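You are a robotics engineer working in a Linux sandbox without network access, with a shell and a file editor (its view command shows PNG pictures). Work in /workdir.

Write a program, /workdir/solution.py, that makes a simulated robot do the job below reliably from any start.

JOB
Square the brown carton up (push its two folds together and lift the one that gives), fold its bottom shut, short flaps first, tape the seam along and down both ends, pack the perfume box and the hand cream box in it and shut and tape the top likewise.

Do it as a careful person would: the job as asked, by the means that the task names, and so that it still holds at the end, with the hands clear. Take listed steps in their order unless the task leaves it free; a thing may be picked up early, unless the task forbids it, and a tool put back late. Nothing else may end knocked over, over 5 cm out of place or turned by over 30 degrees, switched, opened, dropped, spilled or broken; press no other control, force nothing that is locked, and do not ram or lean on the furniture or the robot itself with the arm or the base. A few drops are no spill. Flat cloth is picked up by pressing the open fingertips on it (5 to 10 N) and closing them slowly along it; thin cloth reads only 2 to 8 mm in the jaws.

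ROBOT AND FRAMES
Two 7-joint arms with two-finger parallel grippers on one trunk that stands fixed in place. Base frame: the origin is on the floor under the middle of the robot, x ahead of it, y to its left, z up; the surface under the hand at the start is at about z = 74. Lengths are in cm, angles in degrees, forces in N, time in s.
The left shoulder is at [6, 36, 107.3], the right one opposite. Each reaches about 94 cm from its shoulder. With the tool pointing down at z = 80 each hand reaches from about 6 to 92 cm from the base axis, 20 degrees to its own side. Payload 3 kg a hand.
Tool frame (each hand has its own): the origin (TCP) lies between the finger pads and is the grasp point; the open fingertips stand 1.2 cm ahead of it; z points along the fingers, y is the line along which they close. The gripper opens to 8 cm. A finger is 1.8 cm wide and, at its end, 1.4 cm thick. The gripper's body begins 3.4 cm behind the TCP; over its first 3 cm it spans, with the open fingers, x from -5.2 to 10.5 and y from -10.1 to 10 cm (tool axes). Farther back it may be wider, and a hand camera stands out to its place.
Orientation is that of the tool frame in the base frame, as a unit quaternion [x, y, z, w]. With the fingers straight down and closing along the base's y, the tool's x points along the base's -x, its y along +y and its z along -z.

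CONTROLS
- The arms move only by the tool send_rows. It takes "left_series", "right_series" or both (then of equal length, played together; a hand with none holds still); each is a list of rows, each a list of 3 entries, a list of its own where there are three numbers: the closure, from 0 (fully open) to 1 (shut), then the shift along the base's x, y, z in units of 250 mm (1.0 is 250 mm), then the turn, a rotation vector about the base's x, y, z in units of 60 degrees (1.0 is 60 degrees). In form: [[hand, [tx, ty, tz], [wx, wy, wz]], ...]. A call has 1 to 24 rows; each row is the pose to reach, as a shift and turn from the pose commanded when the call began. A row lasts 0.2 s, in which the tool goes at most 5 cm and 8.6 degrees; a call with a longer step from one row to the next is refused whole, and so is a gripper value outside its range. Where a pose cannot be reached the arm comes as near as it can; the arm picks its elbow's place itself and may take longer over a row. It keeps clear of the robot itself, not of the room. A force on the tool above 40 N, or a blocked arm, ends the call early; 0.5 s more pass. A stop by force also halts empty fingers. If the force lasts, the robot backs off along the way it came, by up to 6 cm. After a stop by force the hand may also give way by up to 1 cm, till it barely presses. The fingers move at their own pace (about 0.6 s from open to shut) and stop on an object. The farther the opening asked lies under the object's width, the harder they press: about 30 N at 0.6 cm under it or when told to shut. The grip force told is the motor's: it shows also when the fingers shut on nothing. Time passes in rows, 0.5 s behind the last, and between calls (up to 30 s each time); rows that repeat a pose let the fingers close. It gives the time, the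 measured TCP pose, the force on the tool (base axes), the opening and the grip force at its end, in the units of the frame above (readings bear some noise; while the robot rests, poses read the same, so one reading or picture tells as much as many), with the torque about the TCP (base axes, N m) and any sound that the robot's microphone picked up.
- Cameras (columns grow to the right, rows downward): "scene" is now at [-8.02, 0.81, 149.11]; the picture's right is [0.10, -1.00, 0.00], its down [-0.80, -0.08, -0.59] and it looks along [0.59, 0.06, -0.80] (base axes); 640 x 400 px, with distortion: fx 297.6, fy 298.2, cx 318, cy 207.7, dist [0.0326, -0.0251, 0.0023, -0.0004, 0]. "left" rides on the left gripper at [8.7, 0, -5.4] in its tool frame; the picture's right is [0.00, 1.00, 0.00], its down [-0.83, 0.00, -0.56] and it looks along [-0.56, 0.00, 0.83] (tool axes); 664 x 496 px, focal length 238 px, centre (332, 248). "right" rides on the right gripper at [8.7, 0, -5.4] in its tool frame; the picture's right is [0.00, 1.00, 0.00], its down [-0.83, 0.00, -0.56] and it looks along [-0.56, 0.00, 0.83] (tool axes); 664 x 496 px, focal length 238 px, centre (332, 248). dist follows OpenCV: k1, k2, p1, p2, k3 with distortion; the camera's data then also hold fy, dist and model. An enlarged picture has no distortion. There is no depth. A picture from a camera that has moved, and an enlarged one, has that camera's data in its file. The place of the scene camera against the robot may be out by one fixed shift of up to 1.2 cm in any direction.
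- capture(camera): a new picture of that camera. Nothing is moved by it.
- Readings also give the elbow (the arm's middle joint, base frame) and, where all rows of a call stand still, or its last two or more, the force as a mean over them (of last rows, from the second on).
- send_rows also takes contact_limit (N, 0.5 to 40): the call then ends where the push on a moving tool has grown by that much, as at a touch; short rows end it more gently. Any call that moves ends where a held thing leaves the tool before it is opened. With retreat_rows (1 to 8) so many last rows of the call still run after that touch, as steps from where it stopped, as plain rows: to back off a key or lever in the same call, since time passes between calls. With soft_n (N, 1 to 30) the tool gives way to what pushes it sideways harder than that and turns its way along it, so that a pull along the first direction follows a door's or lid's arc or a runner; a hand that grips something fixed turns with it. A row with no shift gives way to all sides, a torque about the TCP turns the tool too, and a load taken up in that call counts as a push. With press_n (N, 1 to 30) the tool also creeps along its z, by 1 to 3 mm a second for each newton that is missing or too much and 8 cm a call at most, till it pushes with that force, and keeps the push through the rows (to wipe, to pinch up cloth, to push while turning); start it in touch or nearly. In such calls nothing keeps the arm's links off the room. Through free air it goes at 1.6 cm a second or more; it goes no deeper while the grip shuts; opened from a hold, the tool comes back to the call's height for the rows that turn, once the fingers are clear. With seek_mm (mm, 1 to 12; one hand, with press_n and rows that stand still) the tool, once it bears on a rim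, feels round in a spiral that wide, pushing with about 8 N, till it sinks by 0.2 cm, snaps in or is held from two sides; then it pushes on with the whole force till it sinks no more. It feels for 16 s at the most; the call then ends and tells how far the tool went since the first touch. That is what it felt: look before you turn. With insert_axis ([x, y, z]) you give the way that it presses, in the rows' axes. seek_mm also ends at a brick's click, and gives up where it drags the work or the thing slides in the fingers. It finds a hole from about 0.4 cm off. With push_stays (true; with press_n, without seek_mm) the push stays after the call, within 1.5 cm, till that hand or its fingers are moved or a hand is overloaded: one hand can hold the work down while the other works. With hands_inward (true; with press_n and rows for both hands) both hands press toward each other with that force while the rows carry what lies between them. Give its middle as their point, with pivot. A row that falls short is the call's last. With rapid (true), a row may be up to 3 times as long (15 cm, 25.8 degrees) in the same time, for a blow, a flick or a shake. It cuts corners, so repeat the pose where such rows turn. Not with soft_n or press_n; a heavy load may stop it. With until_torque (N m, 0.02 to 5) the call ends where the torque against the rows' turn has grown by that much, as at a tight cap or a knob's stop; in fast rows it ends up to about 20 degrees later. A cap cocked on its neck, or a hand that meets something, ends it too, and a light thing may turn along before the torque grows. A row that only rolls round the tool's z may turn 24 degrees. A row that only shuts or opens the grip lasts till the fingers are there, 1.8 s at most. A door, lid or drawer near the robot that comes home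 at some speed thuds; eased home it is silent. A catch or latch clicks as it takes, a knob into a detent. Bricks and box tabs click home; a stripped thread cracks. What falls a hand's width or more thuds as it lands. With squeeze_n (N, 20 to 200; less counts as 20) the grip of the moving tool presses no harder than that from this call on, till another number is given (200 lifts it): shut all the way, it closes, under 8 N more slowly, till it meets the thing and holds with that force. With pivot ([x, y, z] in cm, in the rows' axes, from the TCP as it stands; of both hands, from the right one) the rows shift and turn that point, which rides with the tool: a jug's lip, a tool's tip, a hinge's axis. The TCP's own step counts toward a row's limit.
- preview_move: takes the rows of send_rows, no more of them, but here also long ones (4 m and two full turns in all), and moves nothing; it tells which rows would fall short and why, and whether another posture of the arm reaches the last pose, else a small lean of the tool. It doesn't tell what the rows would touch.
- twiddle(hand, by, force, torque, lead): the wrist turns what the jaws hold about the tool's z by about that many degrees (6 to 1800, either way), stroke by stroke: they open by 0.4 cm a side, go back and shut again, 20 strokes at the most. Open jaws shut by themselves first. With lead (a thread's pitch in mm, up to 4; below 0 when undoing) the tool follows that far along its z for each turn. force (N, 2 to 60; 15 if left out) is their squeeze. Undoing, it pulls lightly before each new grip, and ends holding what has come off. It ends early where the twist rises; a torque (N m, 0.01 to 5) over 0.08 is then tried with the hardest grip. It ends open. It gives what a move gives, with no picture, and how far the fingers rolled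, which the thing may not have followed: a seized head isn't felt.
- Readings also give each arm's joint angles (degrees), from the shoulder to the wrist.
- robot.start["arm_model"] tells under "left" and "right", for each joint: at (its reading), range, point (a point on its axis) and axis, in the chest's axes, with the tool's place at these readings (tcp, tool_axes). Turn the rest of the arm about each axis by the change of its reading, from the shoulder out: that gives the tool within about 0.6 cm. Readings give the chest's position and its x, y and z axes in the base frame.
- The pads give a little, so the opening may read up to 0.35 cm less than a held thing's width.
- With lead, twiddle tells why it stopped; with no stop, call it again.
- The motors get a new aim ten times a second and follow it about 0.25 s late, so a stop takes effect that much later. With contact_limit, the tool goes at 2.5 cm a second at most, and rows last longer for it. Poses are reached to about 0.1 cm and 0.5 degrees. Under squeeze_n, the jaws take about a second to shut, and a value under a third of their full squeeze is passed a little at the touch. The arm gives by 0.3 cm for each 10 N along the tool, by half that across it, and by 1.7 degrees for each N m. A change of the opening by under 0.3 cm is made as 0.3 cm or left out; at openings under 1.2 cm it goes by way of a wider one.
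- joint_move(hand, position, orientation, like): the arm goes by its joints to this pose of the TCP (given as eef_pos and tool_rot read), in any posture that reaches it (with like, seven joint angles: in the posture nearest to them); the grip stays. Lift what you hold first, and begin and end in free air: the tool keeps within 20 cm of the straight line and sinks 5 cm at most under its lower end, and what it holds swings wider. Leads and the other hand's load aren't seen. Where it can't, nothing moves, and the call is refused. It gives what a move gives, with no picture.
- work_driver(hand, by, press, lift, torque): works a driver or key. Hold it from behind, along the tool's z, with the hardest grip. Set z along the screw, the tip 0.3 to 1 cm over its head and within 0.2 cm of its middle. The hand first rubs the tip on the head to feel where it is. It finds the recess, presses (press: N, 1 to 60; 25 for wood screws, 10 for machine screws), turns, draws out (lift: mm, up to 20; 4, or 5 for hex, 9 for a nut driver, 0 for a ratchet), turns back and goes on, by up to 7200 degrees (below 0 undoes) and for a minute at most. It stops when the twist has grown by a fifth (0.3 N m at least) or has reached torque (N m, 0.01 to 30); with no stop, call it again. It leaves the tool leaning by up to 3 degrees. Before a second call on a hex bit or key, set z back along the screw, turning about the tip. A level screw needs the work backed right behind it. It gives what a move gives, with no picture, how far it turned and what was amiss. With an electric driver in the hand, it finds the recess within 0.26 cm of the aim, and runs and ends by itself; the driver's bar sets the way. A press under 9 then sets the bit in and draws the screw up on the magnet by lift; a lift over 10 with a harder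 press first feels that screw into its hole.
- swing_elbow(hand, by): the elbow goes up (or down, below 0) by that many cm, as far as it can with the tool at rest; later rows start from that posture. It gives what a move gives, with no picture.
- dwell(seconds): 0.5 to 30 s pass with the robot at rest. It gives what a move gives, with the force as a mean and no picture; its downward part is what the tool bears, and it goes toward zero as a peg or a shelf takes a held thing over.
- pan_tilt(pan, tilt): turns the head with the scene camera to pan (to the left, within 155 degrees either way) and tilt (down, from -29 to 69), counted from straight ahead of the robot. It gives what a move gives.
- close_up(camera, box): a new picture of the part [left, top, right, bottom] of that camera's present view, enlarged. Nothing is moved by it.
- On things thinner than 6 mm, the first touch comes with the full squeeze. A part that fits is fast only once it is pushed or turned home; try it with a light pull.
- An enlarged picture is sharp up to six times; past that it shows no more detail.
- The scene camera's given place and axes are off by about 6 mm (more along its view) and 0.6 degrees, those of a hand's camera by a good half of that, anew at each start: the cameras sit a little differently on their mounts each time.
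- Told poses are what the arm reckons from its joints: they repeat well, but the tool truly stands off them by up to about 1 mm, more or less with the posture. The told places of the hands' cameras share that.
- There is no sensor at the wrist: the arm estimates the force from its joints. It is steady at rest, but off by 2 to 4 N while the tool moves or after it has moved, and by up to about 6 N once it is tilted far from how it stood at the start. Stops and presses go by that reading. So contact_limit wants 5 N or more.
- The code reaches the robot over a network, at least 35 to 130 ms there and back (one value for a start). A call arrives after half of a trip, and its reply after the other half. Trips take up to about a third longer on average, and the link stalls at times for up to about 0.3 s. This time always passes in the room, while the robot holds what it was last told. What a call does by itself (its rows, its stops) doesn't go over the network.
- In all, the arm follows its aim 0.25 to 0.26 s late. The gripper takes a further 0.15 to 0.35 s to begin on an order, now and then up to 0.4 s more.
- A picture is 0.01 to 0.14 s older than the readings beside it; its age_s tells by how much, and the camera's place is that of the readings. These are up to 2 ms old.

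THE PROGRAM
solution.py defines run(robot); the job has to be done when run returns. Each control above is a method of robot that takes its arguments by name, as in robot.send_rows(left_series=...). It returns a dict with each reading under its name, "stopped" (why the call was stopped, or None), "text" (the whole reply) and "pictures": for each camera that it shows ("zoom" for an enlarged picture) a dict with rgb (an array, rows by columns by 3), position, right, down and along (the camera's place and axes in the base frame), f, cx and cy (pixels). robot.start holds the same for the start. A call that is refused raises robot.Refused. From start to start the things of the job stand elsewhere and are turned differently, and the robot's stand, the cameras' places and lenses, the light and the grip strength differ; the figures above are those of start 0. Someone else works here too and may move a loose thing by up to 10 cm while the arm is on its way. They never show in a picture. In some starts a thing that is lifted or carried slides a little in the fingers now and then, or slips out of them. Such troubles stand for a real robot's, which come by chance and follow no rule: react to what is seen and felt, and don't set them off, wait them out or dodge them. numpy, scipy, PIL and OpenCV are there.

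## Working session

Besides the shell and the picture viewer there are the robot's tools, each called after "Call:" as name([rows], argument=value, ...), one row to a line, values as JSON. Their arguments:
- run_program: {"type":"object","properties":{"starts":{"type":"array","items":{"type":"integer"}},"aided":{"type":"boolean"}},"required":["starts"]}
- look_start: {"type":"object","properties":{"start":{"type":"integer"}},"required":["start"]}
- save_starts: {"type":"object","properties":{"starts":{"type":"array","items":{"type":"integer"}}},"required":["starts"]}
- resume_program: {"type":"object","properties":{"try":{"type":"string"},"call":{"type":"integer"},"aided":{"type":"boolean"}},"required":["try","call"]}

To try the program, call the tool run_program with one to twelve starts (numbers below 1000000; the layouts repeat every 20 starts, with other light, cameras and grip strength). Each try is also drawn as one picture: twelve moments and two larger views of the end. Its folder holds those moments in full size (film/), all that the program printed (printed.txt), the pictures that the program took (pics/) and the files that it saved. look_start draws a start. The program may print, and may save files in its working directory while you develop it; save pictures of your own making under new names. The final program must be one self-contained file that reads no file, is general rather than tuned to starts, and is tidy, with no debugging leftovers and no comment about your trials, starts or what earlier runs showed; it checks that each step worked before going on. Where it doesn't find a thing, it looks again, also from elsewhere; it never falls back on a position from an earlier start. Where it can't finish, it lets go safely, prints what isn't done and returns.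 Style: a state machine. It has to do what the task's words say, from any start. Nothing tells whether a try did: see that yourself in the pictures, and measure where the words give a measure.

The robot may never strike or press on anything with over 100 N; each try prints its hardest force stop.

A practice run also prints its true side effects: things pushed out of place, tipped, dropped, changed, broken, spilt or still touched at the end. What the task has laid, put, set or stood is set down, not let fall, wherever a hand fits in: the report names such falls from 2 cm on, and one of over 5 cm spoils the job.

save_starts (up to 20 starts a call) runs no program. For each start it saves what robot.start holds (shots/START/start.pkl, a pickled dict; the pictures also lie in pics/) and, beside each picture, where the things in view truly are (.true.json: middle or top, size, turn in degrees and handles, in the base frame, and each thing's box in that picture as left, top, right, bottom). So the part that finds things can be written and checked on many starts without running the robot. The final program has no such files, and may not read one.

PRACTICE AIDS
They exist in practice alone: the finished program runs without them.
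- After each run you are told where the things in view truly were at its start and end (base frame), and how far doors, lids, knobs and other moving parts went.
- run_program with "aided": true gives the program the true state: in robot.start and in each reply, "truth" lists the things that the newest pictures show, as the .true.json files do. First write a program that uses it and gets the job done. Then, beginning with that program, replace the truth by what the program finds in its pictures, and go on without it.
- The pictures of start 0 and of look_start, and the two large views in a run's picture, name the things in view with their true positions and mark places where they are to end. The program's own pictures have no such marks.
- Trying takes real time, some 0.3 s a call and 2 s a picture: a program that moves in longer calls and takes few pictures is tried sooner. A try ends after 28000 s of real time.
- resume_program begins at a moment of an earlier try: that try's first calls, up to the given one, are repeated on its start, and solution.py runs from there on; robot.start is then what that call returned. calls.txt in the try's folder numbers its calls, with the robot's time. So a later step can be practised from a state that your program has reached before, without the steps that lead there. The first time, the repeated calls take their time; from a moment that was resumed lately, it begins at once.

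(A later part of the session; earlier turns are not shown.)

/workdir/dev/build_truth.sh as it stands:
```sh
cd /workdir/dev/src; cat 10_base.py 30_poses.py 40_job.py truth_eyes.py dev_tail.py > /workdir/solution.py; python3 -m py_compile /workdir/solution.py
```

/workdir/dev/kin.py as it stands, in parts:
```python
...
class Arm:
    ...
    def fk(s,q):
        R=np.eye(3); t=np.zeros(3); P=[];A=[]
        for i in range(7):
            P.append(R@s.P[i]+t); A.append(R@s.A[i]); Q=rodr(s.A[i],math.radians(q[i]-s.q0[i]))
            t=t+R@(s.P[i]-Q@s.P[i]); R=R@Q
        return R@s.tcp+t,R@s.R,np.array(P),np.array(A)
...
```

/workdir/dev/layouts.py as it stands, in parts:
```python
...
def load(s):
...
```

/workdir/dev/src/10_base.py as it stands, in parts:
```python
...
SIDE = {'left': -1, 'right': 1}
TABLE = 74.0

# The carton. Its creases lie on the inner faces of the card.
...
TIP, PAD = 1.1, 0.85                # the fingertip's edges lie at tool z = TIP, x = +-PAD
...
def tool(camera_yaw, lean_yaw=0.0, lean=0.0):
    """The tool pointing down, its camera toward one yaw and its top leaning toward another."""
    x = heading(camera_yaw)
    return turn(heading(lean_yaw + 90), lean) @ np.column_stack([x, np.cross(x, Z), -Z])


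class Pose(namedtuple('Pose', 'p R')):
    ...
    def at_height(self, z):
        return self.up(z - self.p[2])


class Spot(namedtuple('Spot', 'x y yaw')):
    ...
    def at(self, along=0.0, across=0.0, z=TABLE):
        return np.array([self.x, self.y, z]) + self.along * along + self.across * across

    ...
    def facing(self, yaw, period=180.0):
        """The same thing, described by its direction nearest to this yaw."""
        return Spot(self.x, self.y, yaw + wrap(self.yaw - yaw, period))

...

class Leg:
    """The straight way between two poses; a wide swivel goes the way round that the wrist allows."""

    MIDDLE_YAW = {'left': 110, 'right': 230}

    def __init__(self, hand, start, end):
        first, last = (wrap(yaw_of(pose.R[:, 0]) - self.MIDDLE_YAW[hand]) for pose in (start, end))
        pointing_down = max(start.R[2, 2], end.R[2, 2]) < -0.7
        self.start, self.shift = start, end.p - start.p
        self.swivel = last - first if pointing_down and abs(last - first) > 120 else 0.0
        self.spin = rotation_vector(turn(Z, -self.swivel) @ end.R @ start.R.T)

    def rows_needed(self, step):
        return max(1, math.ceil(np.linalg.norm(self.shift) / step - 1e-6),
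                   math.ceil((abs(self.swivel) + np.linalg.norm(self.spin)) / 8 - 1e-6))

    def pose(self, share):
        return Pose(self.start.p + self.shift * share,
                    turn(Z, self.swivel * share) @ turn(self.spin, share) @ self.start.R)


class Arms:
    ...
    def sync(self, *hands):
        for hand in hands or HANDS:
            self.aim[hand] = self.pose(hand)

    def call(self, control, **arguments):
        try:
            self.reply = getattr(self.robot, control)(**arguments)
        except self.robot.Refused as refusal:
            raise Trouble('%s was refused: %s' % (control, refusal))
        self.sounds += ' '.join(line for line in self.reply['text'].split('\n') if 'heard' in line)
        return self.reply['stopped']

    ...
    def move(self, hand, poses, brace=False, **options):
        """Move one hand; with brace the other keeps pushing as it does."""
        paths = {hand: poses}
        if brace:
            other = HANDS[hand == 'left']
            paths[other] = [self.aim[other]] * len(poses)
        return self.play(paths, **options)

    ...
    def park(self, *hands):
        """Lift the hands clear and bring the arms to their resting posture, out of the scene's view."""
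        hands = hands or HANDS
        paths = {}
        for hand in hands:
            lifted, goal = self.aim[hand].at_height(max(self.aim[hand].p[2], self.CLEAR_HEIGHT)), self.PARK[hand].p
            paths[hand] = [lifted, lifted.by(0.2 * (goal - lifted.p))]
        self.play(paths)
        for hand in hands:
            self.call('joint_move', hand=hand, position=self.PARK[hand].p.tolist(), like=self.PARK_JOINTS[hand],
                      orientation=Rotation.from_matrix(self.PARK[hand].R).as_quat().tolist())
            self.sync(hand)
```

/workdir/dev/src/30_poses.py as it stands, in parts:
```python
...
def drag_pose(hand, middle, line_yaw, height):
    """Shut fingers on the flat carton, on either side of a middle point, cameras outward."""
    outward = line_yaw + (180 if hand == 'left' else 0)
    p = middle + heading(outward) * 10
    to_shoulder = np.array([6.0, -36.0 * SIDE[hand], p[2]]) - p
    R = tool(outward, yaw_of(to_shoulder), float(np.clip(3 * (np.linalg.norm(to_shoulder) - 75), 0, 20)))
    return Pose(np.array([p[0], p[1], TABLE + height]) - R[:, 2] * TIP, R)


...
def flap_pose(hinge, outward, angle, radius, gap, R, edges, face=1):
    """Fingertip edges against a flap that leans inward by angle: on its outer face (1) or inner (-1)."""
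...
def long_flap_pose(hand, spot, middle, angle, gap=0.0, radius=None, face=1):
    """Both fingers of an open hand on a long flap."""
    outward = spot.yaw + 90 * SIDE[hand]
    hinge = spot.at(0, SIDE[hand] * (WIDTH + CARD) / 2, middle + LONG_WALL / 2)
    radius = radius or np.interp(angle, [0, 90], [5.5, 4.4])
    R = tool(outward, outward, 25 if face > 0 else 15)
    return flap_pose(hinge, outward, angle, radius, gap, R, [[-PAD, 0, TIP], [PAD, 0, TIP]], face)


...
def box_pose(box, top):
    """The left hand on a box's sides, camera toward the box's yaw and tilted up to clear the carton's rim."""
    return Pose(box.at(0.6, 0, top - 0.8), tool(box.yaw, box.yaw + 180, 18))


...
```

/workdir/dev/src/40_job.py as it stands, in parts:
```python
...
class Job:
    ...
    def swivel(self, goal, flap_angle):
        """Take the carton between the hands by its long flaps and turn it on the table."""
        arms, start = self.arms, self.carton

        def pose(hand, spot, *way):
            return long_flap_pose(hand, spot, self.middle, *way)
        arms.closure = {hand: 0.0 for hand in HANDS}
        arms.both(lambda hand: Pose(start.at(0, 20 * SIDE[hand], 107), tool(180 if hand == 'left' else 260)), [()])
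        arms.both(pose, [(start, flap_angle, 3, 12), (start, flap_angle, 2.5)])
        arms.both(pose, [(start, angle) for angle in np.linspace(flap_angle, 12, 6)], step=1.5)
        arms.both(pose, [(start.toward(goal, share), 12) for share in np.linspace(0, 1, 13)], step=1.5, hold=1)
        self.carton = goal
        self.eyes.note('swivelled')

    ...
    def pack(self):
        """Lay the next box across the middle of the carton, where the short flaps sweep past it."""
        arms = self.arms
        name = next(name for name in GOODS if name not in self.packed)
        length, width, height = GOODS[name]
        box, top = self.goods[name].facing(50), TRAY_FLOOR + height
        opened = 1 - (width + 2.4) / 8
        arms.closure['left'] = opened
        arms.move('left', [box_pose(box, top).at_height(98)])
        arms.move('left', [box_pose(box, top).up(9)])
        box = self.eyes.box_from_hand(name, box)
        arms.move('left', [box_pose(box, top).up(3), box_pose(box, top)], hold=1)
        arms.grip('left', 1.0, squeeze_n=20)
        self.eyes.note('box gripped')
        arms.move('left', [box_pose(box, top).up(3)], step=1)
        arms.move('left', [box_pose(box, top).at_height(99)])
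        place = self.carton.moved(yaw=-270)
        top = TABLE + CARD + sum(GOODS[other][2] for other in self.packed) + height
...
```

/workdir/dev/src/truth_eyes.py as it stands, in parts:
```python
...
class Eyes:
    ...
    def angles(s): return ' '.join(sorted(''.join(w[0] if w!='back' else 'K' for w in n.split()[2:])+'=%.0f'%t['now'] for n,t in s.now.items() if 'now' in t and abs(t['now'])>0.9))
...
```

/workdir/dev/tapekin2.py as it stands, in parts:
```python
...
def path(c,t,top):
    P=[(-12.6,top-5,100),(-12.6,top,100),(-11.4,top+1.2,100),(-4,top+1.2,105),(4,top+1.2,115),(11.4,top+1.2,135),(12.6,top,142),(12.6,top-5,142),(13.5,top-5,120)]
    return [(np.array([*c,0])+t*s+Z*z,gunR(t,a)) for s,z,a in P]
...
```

```bash
cd /workdir; cat dev/src/truth_eyes.py dev/src/dev_tail.py
```

```text
import pickle, traceback
EDGES={0:31,1:50.5,2:39,3:27,4:40,5:30,6:30,7:40,8:31,9:35,10:39,11:40,12:40,13:30,14:31,15:26,16:36,17:30,18:26,19:31}
GUNX={0:52.4,1:72.1,2:61.9,3:47.6,4:60.7,5:49.8,6:50.8,9:54.2,10:59.5,11:60.3,12:58.6,13:52.6,14:52.8,15:44.9,16:55.6,17:49.5,18:45.5}
LOG=open('log.txt','w',buffering=1)
def log(*a): print(*a,file=LOG)
def f1(v): return '['+' '.join('%.1f'%x for x in v)+']'
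def true_carton(T,stance):
    """spot from whichever wall is listed"""
    P=lambda n:T.get('brown carton'+n)
    if stance=='flat':
        t=P('') or P(' inside')
        if t is None: return None
        c=np.array(t['centre']) if 'centre' in t else np.array(t['top'])+4.3*heading(t['yaw']+90)
        return Spot(c[0],c[1],t['yaw']).moved(7.5)
    pairs=[(P(' left wall'),P(' right wall'),0),(P(''),P(' back wall'),90)]
    if stance=='lying' and P(''): return Spot(*P('')['centre'][:2],P('')['yaw'])
    if stance=='on end': pairs=pairs[1:]
    for a,b,o in pairs:
        if a and b:
            a,b=np.array(a['centre']),np.array(b['centre']); return Spot(*((a+b)/2)[:2],yaw_of(b-a)+o)
class Eyes:
    def __init__(s,robot,arms): s.robot=robot; s.arms=arms; s.n=0; s.T={t['name']:t for t in robot.start.get('truth',[])}; s.cam=robot.start['pictures'].get('scene'); s.stance='flat'
    def keep(s,r,label,**kw):
        s.now={t['name']:t for t in r.get('truth',[])}; s.T.update(s.now); s.n+=1
        for k,p in r['pictures'].items():
            p=dict(p); p['png']=cv2.imencode('.png',p.pop('rgb'))[1]
            pickle.dump(dict(pic=p,truth=s.now,label=label,cam=k,poses={h:tuple(s.arms.pose(h)) for h in HANDS},open={h:s.arms.opening(h) for h in HANDS},**kw),open('%02d_%s_%s.pkl'%(s.n,label,k),'wb'))
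    def zoom(s,P,half,label,**kw):
        if s.cam is None: s.cam=s.robot.capture(camera='scene')['pictures']['scene']
        c=s.cam; d=P-c['position']; z=d@c['along']; q=np.array([c['cx']+c['f']*(d@c['right'])/z,c['cy']+c['f']*(d@c['down'])/z]); w=half*c['f']/z
        s.keep(s.robot.close_up(camera='scene',box=[int(max(0,q[0]-w)),int(max(0,q[1]-w*.75)),int(min(640,q[0]+w)),int(min(400,q[1]+w*.75))]),label,**kw)
    def spot(s,n): t=s.T[n]; return Spot(*t['centre'][:2],t['yaw'])
    def angles(s): return ' '.join(sorted(''.join(w[0] if w!='back' else 'K' for w in n.split()[2:])+'=%.0f'%t['now'] for n,t in s.now.items() if 'now' in t and abs(t['now'])>0.9))
    def survey(s):
        s.keep(s.robot.capture(camera='scene'),'survey'); s.zoom(np.array([55,-12,74.]),62,'surveyz')
        gun=s.spot('red tape gun'); edge=min(GUNX,key=lambda k:abs(GUNX[k]-gun.x)); edge=EDGES[edge] if abs(GUNX[edge]-gun.x)<.11 else gun.x-20.5
        L=s.spot('carton leaflet') if 'carton leaflet' in s.T else Spot(edge+59,-18,-90)
        out=edge,L.moved(yaw=90).facing(0).moved(-9.7),{n:s.spot(n) for n in GOODS},gun,true_carton(s.T,'flat'); log('survey',out); return out
    def flat_from_hands(s,guess):
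        for h in HANDS: s.keep(s.robot.capture(camera=h),'flat',guess=tuple(guess))
        if not true_carton(s.now,'flat'): s.zoom(guess.at(),30,'flatz')
        t=(true_carton(s.now,'flat') or true_carton(s.T,'flat')).facing(guess.yaw,360); log('flat',f1(guess),'true',f1(t),s.angles()); s.note('hover'); return t
    def carton(s,stance,flaps,guess):
        s.stance=stance; s.zoom(guess.at(z=84),27,'carton',stance=stance,flaps=flaps,guess=tuple(guess)); t=true_carton(s.now,stance)
        log('CARTON',stance,flaps,f1(guess),'true',t and f1(t.facing(guess.yaw)),s.angles(),[(f1(s.now[n]['centre']),s.now[n]['yaw'],s.now[n]['tilt']) for n in GOODS if n in s.now and stance=='upright'])
        s.note('parked')
        if t and not t.facing(guess.yaw).near(guess,0.8,2): log('  OFF'); return t.facing(guess.yaw)
        return guess
    def gun_from_hand(s,guess):
        s.keep(s.robot.capture(camera='right'),'gun',guess=tuple(guess)); t=s.spot('red tape gun'); log('gun',f1(guess),'true',f1(t),'red tape gun' in s.now); return t
    def box_from_hand(s,name,guess):
        s.keep(s.robot.capture(camera='left'),'box',guess=tuple(guess),name=name); t=s.spot(name).facing(guess.yaw); log(name,f1(guess),'true',f1(t)); return t
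    def far_tail(s,spot,top): s.keep(s.robot.capture(camera='left'),'tail',guess=tuple(spot),top=top)
    def held_gun(s,tag):
        s.keep(s.robot.capture(camera='right'),'heldgun',tag=tag); t=s.now.get('red tape gun'); P=s.arms.pose('right')
        log('heldgun',tag,s.arms.reply['right_gripper_force'],t and (f1(P.R.T@(t['centre']-P.p)),t['yaw'],t['tilt'])); s.note(tag)
    def held_box(s,name): s.keep(s.robot.capture(camera='left'),'held',name=name); log('held',s.now.get(name)); s.note('over')
    def packed_box(s,name): s.keep(s.robot.capture(camera='left'),'packed',name=name); log('packed',s.now.get(name))
    def note(s,tag,spot=None,top=None):
        a=s.arms; o=[]
        for h in HANDS: o.append('%s %s e%s F%s w%.2f J%s'%(h[0],f1(a.pose(h).p),f1(a.pose(h).p-a.aim[h].p),f1(a.force(h)),a.opening(h),[round(x) for x in a.reply[h+'_joint angles']]))
        if spot: q=roller_place(a.pose('right'))-spot.at(z=top); o.append('ROLLER %.2f %.2f %.2f Ft %.1f %s'%(q@spot.along,q@spot.across,q[2],a.force('right')@spot.along,set(a.sounds.split())))
        log('  ','t=%.0f'%a.reply['time'],tag,' | '.join(o).replace(', ',','))


def run(robot):
    job=Job(robot); state=job.survey
    call=job.arms.call; ext=[0,0,0]
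    def watched(control,**k):
        try: return call(control,**k)
        finally:
            r=job.arms.reply; ext[0]=max(ext[0],r['left_elbow'][1]); ext[1]=min(ext[1],r['right_elbow'][1]); ext[2]+=1
    job.arms.call=watched
    try:
        while state:
            name=state.__name__; log('STATE',name,job.station and f1(job.station)); state=state(); log('  elbows',name,ext[:2]); ext[:2]=0,0
        print('finished')
    except Exception as e:
        job.eyes.note('FAILED'); log(traceback.format_exc()); log(job.arms.reply['text']); print('FAILED in',name,repr(e)[:200])
```

```bash
cd /workdir; cat dev/lg.sh dev/tp.sh; ls runs/059*; bash dev/lg.sh 059 1 "STATE fold_short" | cut -c1-330 | tail -40; echo ------; bash dev/lg.sh 059 4 "STATE pack" | cut -c1-330 | tail -40
```

```text
#!/bin/bash
# usage: lg.sh RUN START [from-pattern] 
f=$(ls -d /workdir/runs/$1_start$2)/log.txt
grep "^  elbows" $f | awk '{printf "%s %s%s ",$2,$3,$4}'; echo
sed -n "/${3:-STATE}/,\$p" $f | grep -v "parked\|^  elbows\|^    \|^  File\|^chest\|^head\|allow a turn\|torque\|gripper_force\|tool_rot\|^$\|Traceback" | cut -c1-${W:-280}
#!/bin/bash
# taping lines only: tp.sh RUN START
grep "ROLLER\|^CARTON\|FAILED\|Trouble" /workdir/runs/$1_start$2/log.txt | sed -E 's/ e\[[^]]*\]//g; s/ w[0-9.]+ J\[[^]]*\]//g; s/ l \[[^]]*\]/ L/; s/ r \[[^]]*\]/ R/; s/.(ripheard:|heard:|rip,).,?//g' | cut -c1-170
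runs/059_start1:
01_survey_scene.pkl
02_surveyz_zoom.pkl
03_flat_left.pkl
04_flat_right.pkl
05_flat_left.pkl
06_flat_right.pkl
07_flat_left.pkl
08_flat_right.pkl
09_carton_zoom.pkl
10_carton_zoom.pkl
11_carton_zoom.pkl
calls.txt
film
film.png
log.txt
pics
printed.txt
solution.py

runs/059_start15:
01_survey_scene.pkl
02_surveyz_zoom.pkl
03_flat_left.pkl
04_flat_right.pkl
05_flat_left.pkl
06_flat_right.pkl
07_flat_left.pkl
08_flat_right.pkl
09_flat_left.pkl
10_flat_right.pkl
11_flat_left.pkl
12_flat_right.pkl
13_flat_left.pkl
14_flat_right.pkl
15_flat_left.pkl
16_flat_right.pkl
17_carton_zoom.pkl
18_carton_zoom.pkl
19_carton_zoom.pkl
20_carton_zoom.pkl
21_gun_right.pkl
22_heldgun_right.pkl
23_heldgun_right.pkl
24_heldgun_right.pkl
25_heldgun_right.pkl
26_gun_right.pkl
27_carton_zoom.pkl
28_tail_left.pkl
29_carton_zoom.pkl
30_carton_zoom.pkl
31_carton_zoom.pkl
32_box_left.pkl
33_held_left.pkl
34_packed_left.pkl
35_carton_zoom.pkl
36_box_left.pkl
37_held_left.pkl
38_packed_left.pkl
39_carton_zoom.pkl
40_carton_zoom.pkl
41_carton_zoom.pkl
42_gun_right.pkl
43_heldgun_right.pkl
44_heldgun_right.pkl
45_heldgun_right.pkl
46_heldgun_right.pkl
47_gun_right.pkl
48_carton_zoom.pkl
49_tail_left.pkl
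calls.txt
film
film.png
log.txt
pics
printed.txt
solution.py

runs/059_start4:
01_survey_scene.pkl
02_surveyz_zoom.pkl
03_flat_left.pkl
04_flat_right.pkl
05_flat_left.pkl
06_flat_right.pkl
07_flat_left.pkl
08_flat_right.pkl
09_flat_left.pkl
10_flat_right.pkl
11_flat_left.pkl
12_flat_right.pkl
13_flat_left.pkl
14_flat_right.pkl
15_flat_left.pkl
16_flat_right.pkl
17_carton_zoom.pkl
18_carton_zoom.pkl
19_carton_zoom.pkl
20_carton_zoom.pkl
21_gun_right.pkl
22_heldgun_right.pkl
23_heldgun_right.pkl
24_heldgun_right.pkl
25_heldgun_right.pkl
26_gun_right.pkl
27_carton_zoom.pkl
28_tail_left.pkl
29_carton_zoom.pkl
30_carton_zoom.pkl
31_carton_zoom.pkl
32_box_left.pkl
33_held_left.pkl
34_packed_left.pkl
35_carton_zoom.pkl
calls.txt
film
film.png
log.txt
pics
printed.txt
solution.py
survey [35.4,-35.68] place_flat [26.1,-33.39] place_flat [0,0] square [34.91,-36.9] stand_up [35.2,-43.82] fold_short_flaps [35.11,-35.99] 
STATE fold_short_flaps [61.5 -14.0 245.0]
   t=111 short over l [63.5 -0.4 87.8] e[-0.1 -0.2 0.3] F[0.2 -3.0 1.5] w8.02 J[16,35,16,101,8,40,13] | r [59.3 -27.8 87.8] e[-0.0 0.0 0.3] F[-0.6 2.8 4.9] w8.02 J[3,15,4,132,27,32,-7]
CARTON bottom up (90, 0) [61.5 -14.0 261.1] true [61.5 -14.1 260.5] lbf=93 lw=90 rbf=95 rw=90 []
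STATE fold_long_flaps [61.5 -14.0 245.0]
   t=133 FAILED l [48.1 -11.9 104.7] e[0.0 0.0 0.0] F[0.6 -0.3 -1.2] w8.02 J[19,12,34,113,-30,45,63] | r [75.2 -16.2 104.8] e[0.0 0.0 0.0] F[3.3 1.0 0.0] w7.98 J[7,60,18,28,-4,109,-130]
<run_path>.Trouble: the left hand did not reach its pose
time: 132.8
left_eef_pos: [48.15, -11.89, 104.65]
left_wrist_force: [0.6, -0.3, -1.2]
left_grip_width: 8.02
left_joint angles: [19.0, 12.1, 33.7, 113.3, -29.7, 45.0, 62.6]
left_elbow: [17.1, 27.29, 136.81]
right_eef_pos: [75.16, -16.23, 104.77]
right_wrist_force: [3.3, 1.0, 0.0]
right_grip_width: 7.98
right_joint angles: [7.3, 60.0, 18.2, 27.5, -4.0, 109.4, -129.6]
right_elbow: [36.71, -29.4, 116.3]
right hand out of reach, approached as far as the arm can: row 10 (row 10: the arm is stretched; short by 0.5 cm and 8.0 degrees)
------
survey [35.03,-35.52] place_flat [29.19,-29.61] place_flat [27.71,-29.91] place_flat [26.51,-29.9] place_flat [0,0] square [34.9,-41.89] stand_up [35.31,-41.5] fold_short_flaps [35.0,-35.61] fold_long_flaps [42.91,-34.99] take_gun [34.99,-48.51] tape [34.99,-38.11] return_gun [34.92,-48.31] turn_onto_end [34.71,-39.39] turn_onto
STATE pack [53.0 -13.0 245.0]
perfume box [55.7 18.7 135.0] true [55.7 18.7 135.0]
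   t=371 box gripped l [55.3 19.2 77.5] e[0.0 0.0 -0.0] F[0.4 0.2 1.8] w5.00 J[10,33,11,119,-18,47,-11] | r [42.0 -44.0 110.0] e[-0.0 0.0 0.0] F[0.4 -0.1 -2.8] w7.96 J[-8,-33,-4,146,-2,67,-11]
held {'name': 'perfume box', 'centre': [52.9, -13.0, 98.0], 'size': [11.5, 5.0, 3.8], 'yaw': 155.0, 'tilt': 0, 'foot_top_z': [96.0, 99.9]}
   t=378 over l [53.5 -13.3 99.0] e[-0.0 -0.0 0.0] F[1.0 1.8 0.2] w5.00 J[12,26,38,106,-35,41,-135] | r [42.0 -44.0 110.0] e[-0.0 0.0 0.0] F[0.6 -0.2 -1.2] w7.96 J[-8,-33,-4,146,-2,67,-11]
   t=383 box set l [53.5 -13.2 77.7] e[-0.0 0.0 0.0] F[1.7 0.7 -1.6] w5.00 J[24,48,22,102,-55,24,-119] | r [42.0 -44.0 110.0] e[-0.0 0.0 0.0] F[0.8 -0.1 -1.4] w7.96 J[-8,-33,-4,146,-2,67,-11]
packed {'name': 'perfume box', 'centre': [53.0, -13.0, 76.3], 'size': [11.5, 5.0, 3.8], 'yaw': 155.0, 'tilt': 0, 'foot_top_z': [74.4, 78.2]}
CARTON upright (0, -47) [53.0 -13.0 245.0] true None Ktf=-50 ftf=-50 lbf=90 lw=92 [('[53.0 -13.0 76.3]', 155.0, 0), ('[63.8 27.5 76.2]', -40.0, 0)]
STATE pack [53.0 -13.0 245.0]
   t=403 FAILED l [59.8 26.8 100.4] e[0.0 0.0 0.0] F[1.8 -1.0 1.3] w6.59 J[97,-15,-87,134,-32,37,-143] | r [42.0 -44.0 110.0] e[0.0 -0.0 -0.0] F[0.4 0.9 -1.1] w7.96 J[-8,-33,-4,146,-2,67,-11]
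<run_path>.Trouble: stopped in row 1 (left hand): the arm was blocked (forearm on something outside); the commanded pose is now the measured one
time: 403.1
left_eef_pos: [59.82, 26.82, 100.44]
left_wrist_force: [1.8, -1.0, 1.3]
left_grip_width: 6.59
left_joint angles: [97.4, -14.8, -86.6, 133.5, -32.0, 37.0, -143.0]
left_elbow: [15.1, 42.5, 137.97]
right_eef_pos: [42.01, -44.04, 110.01]
right_wrist_force: [0.4, 0.9, -1.1]
right_grip_width: 7.96
right_joint angles: [-8.3, -33.4, -3.8, 146.4, -2.1, 66.9, -10.6]
right_elbow: [-4.5, -34.99, 138.2]
the left forearm leant on something, up to 43 N
stops so far: 1
stopped in row 1 (left hand): the arm was blocked (forearm on something outside); the commanded pose is now the measured one
```

```bash
cd /workdir; cat dev/kin.py dev/coll.py; nproc; free -g
```

```text
import numpy as np, math
from scipy.spatial.transform import Rotation as Rot
def rodr(a,t):
    K=np.array([[0,-a[2],a[1]],[a[2],0,-a[0]],[-a[1],a[0],0]]); return np.eye(3)+math.sin(t)*K+(1-math.cos(t))*K@K
class Arm:
    def __init__(s,start,h):
        m=start['arm_model'][h]; c=np.array(start['chest position'])
        s.q0=np.array(m['at']); s.lim=np.array(m['range']); s.P=np.array(m['point'])+c
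        s.A=np.array(m['axis']); s.A/=np.linalg.norm(s.A,axis=1)[:,None]
        s.tcp=np.array(m['tcp'])+c; U,_,V=np.linalg.svd(np.array(m['tool_axes']).T); s.R=U@V
    def fk(s,q):
        R=np.eye(3); t=np.zeros(3); P=[];A=[]
        for i in range(7):
            P.append(R@s.P[i]+t); A.append(R@s.A[i]); Q=rodr(s.A[i],math.radians(q[i]-s.q0[i]))
            t=t+R@(s.P[i]-Q@s.P[i]); R=R@Q
        return R@s.tcp+t,R@s.R,np.array(P),np.array(A)
    def ik(s,p,R,q,rest=None,it=40,pull=0.15):
        q=np.array(q,float); mid=s.lim.mean(1); half=(s.lim[:,1]-s.lim[:,0])/2
        for k in range(it):
            x,X,P,A=s.fk(q); e=np.r_[(p-x)/20,Rot.from_matrix(R@X.T).as_rotvec()]
            J=np.vstack([np.cross(A,x-P).T/20,A.T]); Ji=J.T@np.linalg.inv(J@J.T+1e-3*np.eye(6))
            n=(q-mid)/half; g=-n**7*0.6
            if rest is not None: g=g+pull*np.radians(rest-q)*np.array([1,.3,1,0,.3,0,0])
            d=Ji@e+((np.eye(7)-Ji@J)@g if k<it-6 else 0); d*=min(1,0.3/max(1e-9,abs(d).max()))
            q=np.clip(q+np.degrees(d),s.lim[:,0],s.lim[:,1])
        x,X,P,A=s.fk(q)
        return q,np.linalg.norm(p-x)+20*Rot.from_matrix(R@X.T).magnitude(),(np.minimum(q-s.lim[:,0],s.lim[:,1]-q)).min()
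import sys,pickle; sys.path.insert(0,'/workdir/dev')
from lib0 import *; from kin import Arm
exec(open('/workdir/dev/steps.py').read())
start=pickle.load(open('/workdir/shots/3/start.pkl','rb')); ARM={h:Arm(start,h) for h in('left','right')}
def meet(P,A,i,j):
    n=np.cross(A[i],A[j]); t=np.cross(P[j]-P[i],A[j])@n/(n@n); return P[i]+A[i]*t
def caps(h,q):
    x,R,P,A=ARM[h].fk(q); S=meet(P,A,0,1); W=meet(P,A,4,5); E=P[3]+A[3]*((S-P[3])@A[3]); T=lambda *v:x+R@np.array(v,float)
    return dict(up=(S,E,6.5),fore=(E,W,6),wr=(W,T(0,0,-21),5.5),l7=(T(0,0,-24),T(0,0,-13),4.8),slab=(T(0,-7.5,-7),T(0,7.5,-7),3.2),cam=(T(9,0,-6.8),T(3,0,-11),2.4),box=(T(-3.5,0,-6.5),T(0,0,-7),2),fin=(T(0,-3,-1),T(0,3,-1),2))
ts=np.linspace(0,1,13)[:,None]
def gap(ql,qr):
    L,Rr=caps('left',ql),caps('right',qr); best=(99,)
    for n,(a,b,r) in L.items():
        for m,(c,d,s) in Rr.items():
            D=np.linalg.norm((a+(b-a)*ts)[:,None]-(c+(d-c)*ts)[None],axis=2).min()-r-s
            if D<best[0]: best=(round(D,1),n,m)
    return best
def ik(h,pose,q,**k): return ARM[h].ik(pose[0],pose[1],q,**k)
if __name__=='__main__':
    print('sym long flaps (ok)',gap([10,26,41,118,-61,29,72],[15,15,2,119,18,66,-148]))
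    c=(50,-14.9);a=245;e,w=yawv(a)
    qr=ik('right',long_hand(c,a,91.2,1,90,4.4,-.65,-5.5),[15,20,2,112,18,66,-146])[0]
    print('032 after',gap([2.4,27.7,61.2,111.7,-41.6,51.9,21.6],qr))
    print('031 ok',gap([86,50,-42,76,20,71,112],[16,20,4,111,17,68,-143]))
    R=rot(w,15)@vert(a-180); 
    for dw in(0,-8.3):
        p=np.array([*c,0])+e*8.8+w*(-4.5+dw)+Z*(98+(dw<0)*1.8); print('033',dw,gap(ik('left',(p,R),[2,27,55,111,-41,52,-20])[0],qr))
    H=holder(c,a,91.4,8,-45,15,0); q=ik('left',(H[0]-w*15+Z*8-e*1.9,vert(a-90)),[-4,-26,30,143,14,61,12],rest=np.array([-4,-26,50,143,14,61,12]))[0]; print('034',q.round(),gap(q,[6,59,22,55,54,126,60]))
2
               total        used        free      shared  buff/cache   available
Mem:               3           0           3           0           0           3
Swap:              0           0           0
```

```bash
cd /workdir; cat > /tmp/a.py <<'E'
import sys,pickle,json,glob,numpy as np; sys.path.insert(0,'dev')
from kin import Arm
s=pickle.load(open('shots/3/start.pkl','rb')); A=Arm(s,'right')
def meet(P,A,i,j):
    n=np.cross(A[i],A[j]); t=np.cross(P[j]-P[i],A[j])@n/(n@n); return P[i]+A[i]*t
print(A.lim)
for q in ([7.3, 60.0, 18.2, 27.5, -4.0, 109.4, -129.6],[7.3, 60.0, 18.2, 40, -4.0, 109.4, -129.6],[7.3, 60.0, 18.2, 50, -4.0, 109.4, -129.6],[7.3, 60.0, 18.2, 60, -4.0, 109.4, -129.6]):
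    x,R,P,Ax=A.fk(q); S=meet(P,Ax,0,1); W=meet(P,Ax,4,5); print(x.round(1),S.round(1),W.round(1),np.linalg.norm(W-S).round(1),(R.T@(W-x)).round(1),(R.T@(P[6]-x)).round(1))
for k in range(20):
    T={t['name']:t for t in (lambda d:d if isinstance(d,list) else d['things'])(json.load(open(glob.glob('shots/%d/pics/*scene.true.json'%k)[0])))}
    print(k,[(T[n]['centre'][:2],T[n]['yaw']) for n in('perfume box','hand cream box') if n in T], T.get('red tape gun',{}).get('centre'), T.get('red tape gun',{}).get('yaw'))
E
python3 /tmp/a.py
```

```text
[[-164.  164.]
 [ -99.   99.]
 [-164.  164.]
 [   6.  174.]
 [-164.  164.]
 [ -33.  179.]
 [-209.  119.]]
[ 75.2 -16.3 104.9] [  6.  -36.  107.3] [ 73.7 -21.5 126.7] 71.9 [ -5.6   6.8 -20.7] [ -0.  -0. -10.]
[ 71.3 -15.1  96.6] [  6.  -36.  107.3] [ 74.5 -18.9 118.6] 71.5 [ -5.6   6.8 -20.7] [ -0.  -0. -10.]
[ 66.9 -14.6  90.7] [  6.  -36.  107.3] [ 73.7 -17.1 112. ] 70.5 [ -5.6   6.8 -20.7] [ -0.  -0. -10.]
[ 61.7 -14.7  85.5] [  6.  -36.  107.3] [ 71.9 -15.8 105.5] 69.0 [ -5.6   6.8 -20.7] [ -0.  -0. -10.]
0 [([50.8, 27.9], -174.0), ([52.7, 16.1], -169.0)] [52.4, -55.4, 76.9] 18.0
1 [([77.6, 17.5], 36.0), ([70.1, 26.9], 41.0)] [72.1, -49.7, 76.9] -13.0
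2 [([76.9, 11.3], 52.0), ([67.2, 18.3], 56.0)] [61.9, -55.1, 76.9] 17.0
3 [([49.5, 28.8], -154.0), ([55.3, 18.2], -149.0)] [47.6, -47.0, 76.9] 0.0
4 [([55.7, 18.7], -45.0), ([63.8, 27.5], -40.0)] [60.7, -45.3, 76.9] -4.0
5 [([47.8, 19.4], -108.0), ([59.4, 16.3], -103.0)] [49.8, -49.7, 76.9] -18.0
6 [([54.6, 26.5], 114.0), ([43.8, 21.3], 119.0)] [50.8, -50.8, 76.9] -3.0
7 [([56.4, 26.4], -55.0), ([65.9, 33.7], -50.0)] None None
8 [([60.3, 23.0], 21.0), ([55.5, 34.0], 26.0)] None None
9 [([58.0, 21.4], 85.0), ([46.0, 22.0], 90.0)] [54.2, -50.5, 76.9] -11.0
10 [([54.9, 22.0], -129.0), ([64.5, 14.9], -124.0)] [59.5, -46.2, 76.9] -12.0
11 [([64.1, 25.5], 136.0), ([56.2, 16.5], 141.0)] [60.3, -48.2, 76.9] -23.0
12 [([58.6, 21.3], 164.0), ([55.8, 9.6], 169.0)] [58.6, -55.5, 76.9] 8.0
13 [([50.2, 12.7], -65.0), ([60.9, 18.1], -61.0)] [52.6, -51.9, 76.9] 0.0
14 [([64.6, 18.6], 124.0), ([55.0, 11.4], 129.0)] [52.8, -47.2, 76.9] 16.0
15 [([65.0, 25.0], 89.0), ([53.0, 24.7], 93.0)] [44.9, -42.4, 76.9] -11.0
16 [([49.8, 27.6], -162.0), ([54.0, 16.4], -157.0)] [55.6, -51.2, 76.9] -7.0
17 [([55.3, 22.3], -49.0), ([64.0, 30.5], -44.0)] [49.5, -48.6, 76.9] -5.0
18 [([52.4, 25.9], -126.0), ([62.4, 19.3], -121.0)] [45.5, -54.6, 76.9] -17.0
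19 [([53.5, 26.1], -136.0), ([62.2, 17.8], -131.0)] None None
```

```bash
cd /workdir; cat dev/mont.py dev/last.sh; ls runs/059_start15/pics | tr '\n' ' ' | cut -c1-1500
```

```text
import sys,glob,os
from PIL import Image,ImageDraw
# usage: mont.py out cols width files...
out=sys.argv[1]; cols=int(sys.argv[2]); W=int(sys.argv[3]); fs=sys.argv[4:]
ims=[]
for f in fs:
    im=Image.open(f).convert('RGB'); im=im.resize((W,int(im.height*W/im.width)),Image.LANCZOS)
    import numpy as np
    a=np.asarray(im).astype(float)/255; im=Image.fromarray((a**0.7*255).astype('uint8'))
    ImageDraw.Draw(im).text((3,3),os.path.basename(f),fill=(255,255,0)); ims.append(im)
rows=[ims[i:i+cols] for i in range(0,len(ims),cols)]
H=sum(max(i.height for i in r) for r in rows)
M=Image.new('RGB',(W*cols,H)); y=0
for r in rows:
    for k,i in enumerate(r): M.paste(i,(k*W,y))
    y+=max(i.height for i in r)
M.save(out)
#!/bin/bash
# last.sh cols width [from] [count]: montage of the newest run's own pictures
d=$(ls -d /workdir/runs/* | sort -t/ -k4,4n | tail -1); [ -n "$RUN" ] && d=$(ls -d /workdir/runs/${RUN}_*)
fs=$(ls $d/pics/*.png | grep -v '/000_' | tail -n +${3:-1} | head -n ${4:-100})
python3 /workdir/dev/mont.py /workdir/dev/a.png $1 $2 $fs; echo $d; echo $fs | wc -w
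000_left.json 000_left.png 000_right.json 000_right.png 000_scene.json 000_scene.png 004_scene.json 004_scene.png 005_zoom.json 005_zoom.png 008_left.json 008_left.png 009_right.json 009_right.png 016_left.json 016_left.png 017_right.json 017_right.png 020_left.json 020_left.png 021_right.json 021_right.png 027_left.json 027_left.png 028_right.json 028_right.png 030_left.json 030_left.png 031_right.json 031_right.png 037_left.json 037_left.png 038_right.json 038_right.png 042_left.json 042_left.png 043_right.json 043_right.png 065_zoom.json 065_zoom.png 078_zoom.json 078_zoom.png 090_zoom.json 090_zoom.png 104_zoom.json 104_zoom.png 106_right.json 106_right.png 109_right.json 109_right.png 112_right.json 112_right.png 118_right.json 118_right.png 141_right.json 141_right.png 146_right.json 146_right.png 151_zoom.json 151_zoom.png 153_left.json 153_left.png 167_zoom.json 167_zoom.png 178_zoom.json 178_zoom.png 192_zoom.json 192_zoom.png 195_left.json 195_left.png 202_left.json 202_left.png 207_left.json 207_left.png 211_zoom.json 211_zoom.png 215_left.json 215_left.png 221_left.json 221_left.png 227_left.json 227_left.png 231_zoom.json 231_zoom.png 241_zoom.json 241_zoom.png 253_zoom.json 253_zoom.png 255_right.json 255_right.png 258_right.json 258_right.png 260_right.json 260_right.png 266_right.json 266_right.png 286_right.json 286_right.png 292_right.json 292_right.png 296_zoom.json 296_zoom.png 298_left.json 298_left.png 
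```

```bash
cd /workdir; d=runs/059_start15/pics; python3 dev/mont.py dev/a.png 2 600 $d/151_zoom.png $d/153_left.png $d/296_zoom.png $d/298_left.png
```

```text
(no output)
```

View /workdir/dev/a.png

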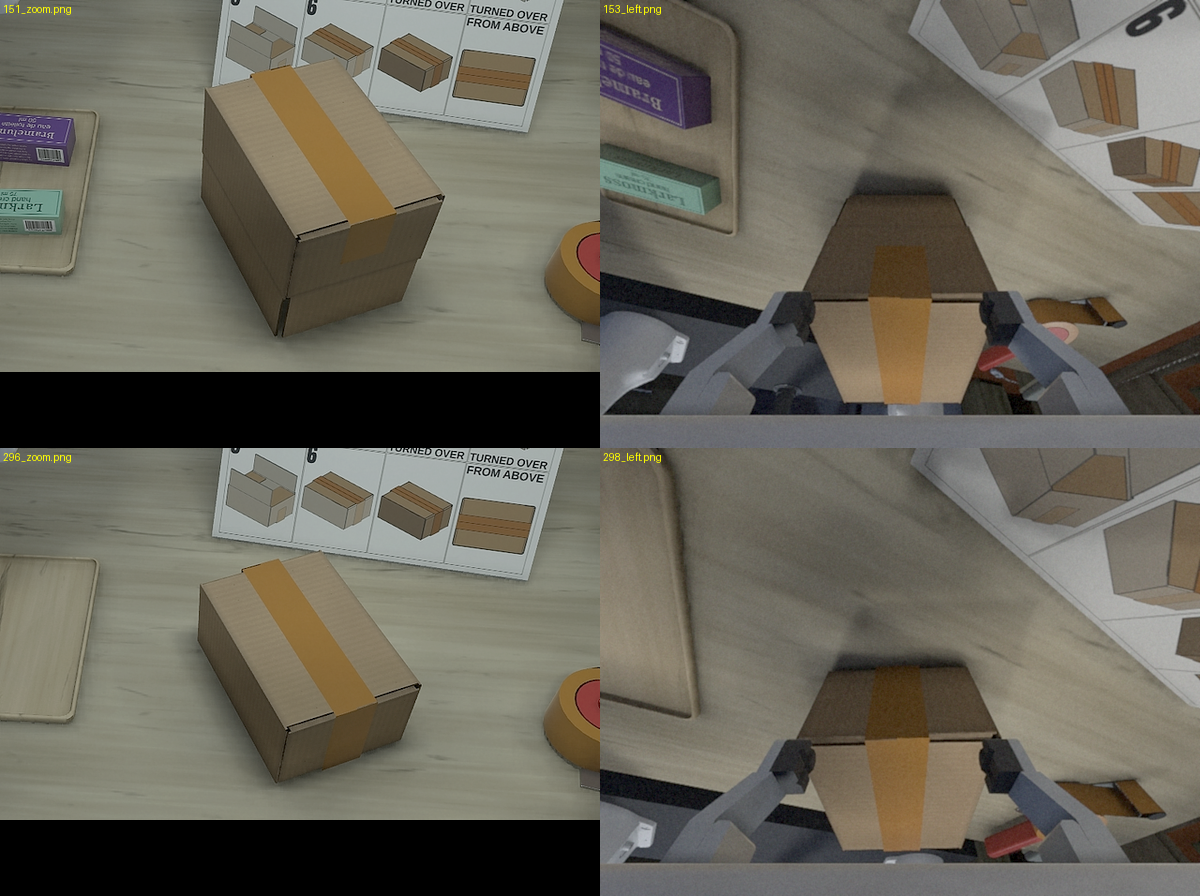

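```bash
cd /workdir; python3 - <<'E'
import re
def sub(f,a,b,n=1):
    s=open(f).read(); assert s.count(a)>=1,(f,a); open(f,'w').write(s.replace(a,b) if n==0 else s.replace(a,b,n))
B='dev/src/10_base.py'; P='dev/src/30_poses.py'; J='dev/src/40_job.py'
sub(B,'''class Leg:
''','''def in_reach(hand, pose):
    """Whether the wrist stays within the length of the arm from the shoulder."""
    arm = pose.p - 20.7 * pose.R[:, 2] - SHOULDER[hand]
    along = arm @ pose.R[:, 2]
    return math.hypot(along, math.sqrt(arm @ arm - along ** 2) - 8.8) < 70


class Leg:
''')
sub(B,'''TABLE = 74.0
''','''SHOULDER = {'left': np.array([6.0, 36.0, 107.3]), 'right': np.array([6.0, -36.0, 107.3])}
TABLE = 74.0
''')
sub(B,'''        for hand in hands:
            self.call('joint_move', hand=hand, position=self.PARK[hand].p.tolist(), like=self.PARK_JOINTS[hand],
                      orientation=Rotation.from_matrix(self.PARK[hand].R).as_quat().tolist())
            self.sync(hand)''','''        for hand in hands:
            self.swing(hand, self.PARK[hand], self.PARK_JOINTS[hand])

    def swing(self, hand, pose, joints):
        """Go through free air to a pose, in the posture nearest to these joint angles."""
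        self.call('joint_move', hand=hand, position=pose.p.tolist(), like=joints,
                  orientation=Rotation.from_matrix(pose.R).as_quat().tolist())
        self.sync(hand)''')
sub(P,'''    R = tool(outward, outward, 25 if face > 0 else 15)
    return flap_pose(hinge, outward, angle, radius, gap, R, [[-PAD, 0, TIP], [PAD, 0, TIP]], face)
''','''    for lean in range(25 if face > 0 else 15, -1, -1):
        pose = flap_pose(hinge, outward, angle, radius, gap, tool(outward, outward, lean),
                         [[-PAD, 0, TIP], [PAD, 0, TIP]], face)
        if in_reach(hand, pose):
            break
    return pose
''')
sub(P,"np.array([6.0, -36.0 * SIDE[hand], p[2]]) - p","np.append(SHOULDER[hand][:2] - p[:2], 0)")
sub(J,"start.at(0, 20 * SIDE[hand], 107)","start.at(0, 17 * SIDE[hand], 107)")
sub(J,"self.goods[name].facing(50)","self.goods[name].facing(75)")
sub(J,'''        arms.closure['left'] = opened
        arms.move('left', [box_pose(box, top).at_height(98)])
''','''        arms.swing('left', box_pose(box, top).at_height(101), [8.0, 12.0, 8.0, 115.0, -5.0, 55.0, box.yaw - 165])
        arms.closure['left'] = opened
''')
E
bash dev/build_truth.sh; python3 -c "
import pickle,cv2
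for f in ('01_survey_scene','02_surveyz_zoom','17_carton_zoom'):
    d=pickle.load(open('runs/059_start15/%s.pkl'%f,'rb')); print(cv2.imdecode(d['pic']['png'],1).shape,{k:v for k,v in d['pic'].items() if k!='png'})
"; grep -c OFF runs/05[4-9]*/log.txt
```

```text
(400, 640, 3) {'position': array([ -7.66,   0.83, 149.57]), 'right': array([ 9.250e-02, -9.957e-01,  1.000e-04]), 'down': array([-0.7683, -0.0715, -0.6361]), 'along': array([ 0.6333,  0.0588, -0.7716]), 'f': 305.8, 'cx': 318.0, 'cy': 207.7, 'fy': 306.4, 'dist': array([ 0.0326, -0.0251,  0.0023, -0.0004,  0.    ]), 'model': 'radial', 'age_s': 0.031}
(397, 640, 3) {'position': array([ -7.65,   0.81, 149.57]), 'right': array([ 0.0926, -0.9957,  0.    ]), 'down': array([-0.7684, -0.0715, -0.636 ]), 'along': array([ 0.6333,  0.0589, -0.7717]), 'f': 418.7, 'cx': 240.9, 'cy': 196.0, 'age_s': 0.021}
(397, 640, 3) {'position': array([ -7.63,   0.81, 149.57]), 'right': array([ 9.280e-02, -9.957e-01, -1.000e-04]), 'down': array([-0.7684, -0.0716, -0.6359]), 'along': array([ 0.6332,  0.059 , -0.7717]), 'f': 812.7, 'cx': 143.2, 'cy': 171.6, 'age_s': 0.025}
runs/054_start1/log.txt:0
runs/054_start14/log.txt:2
runs/054_start3/log.txt:0
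runs/054_start4/log.txt:2
runs/055_start4/log.txt:0
runs/056_start3/log.txt:0
runs/057_start3/log.txt:0
runs/058_start1/log.txt:1
runs/058_start14/log.txt:1
runs/058_start4/log.txt:1
runs/059_start1/log.txt:1
runs/059_start15/log.txt:0
runs/059_start4/log.txt:1
```

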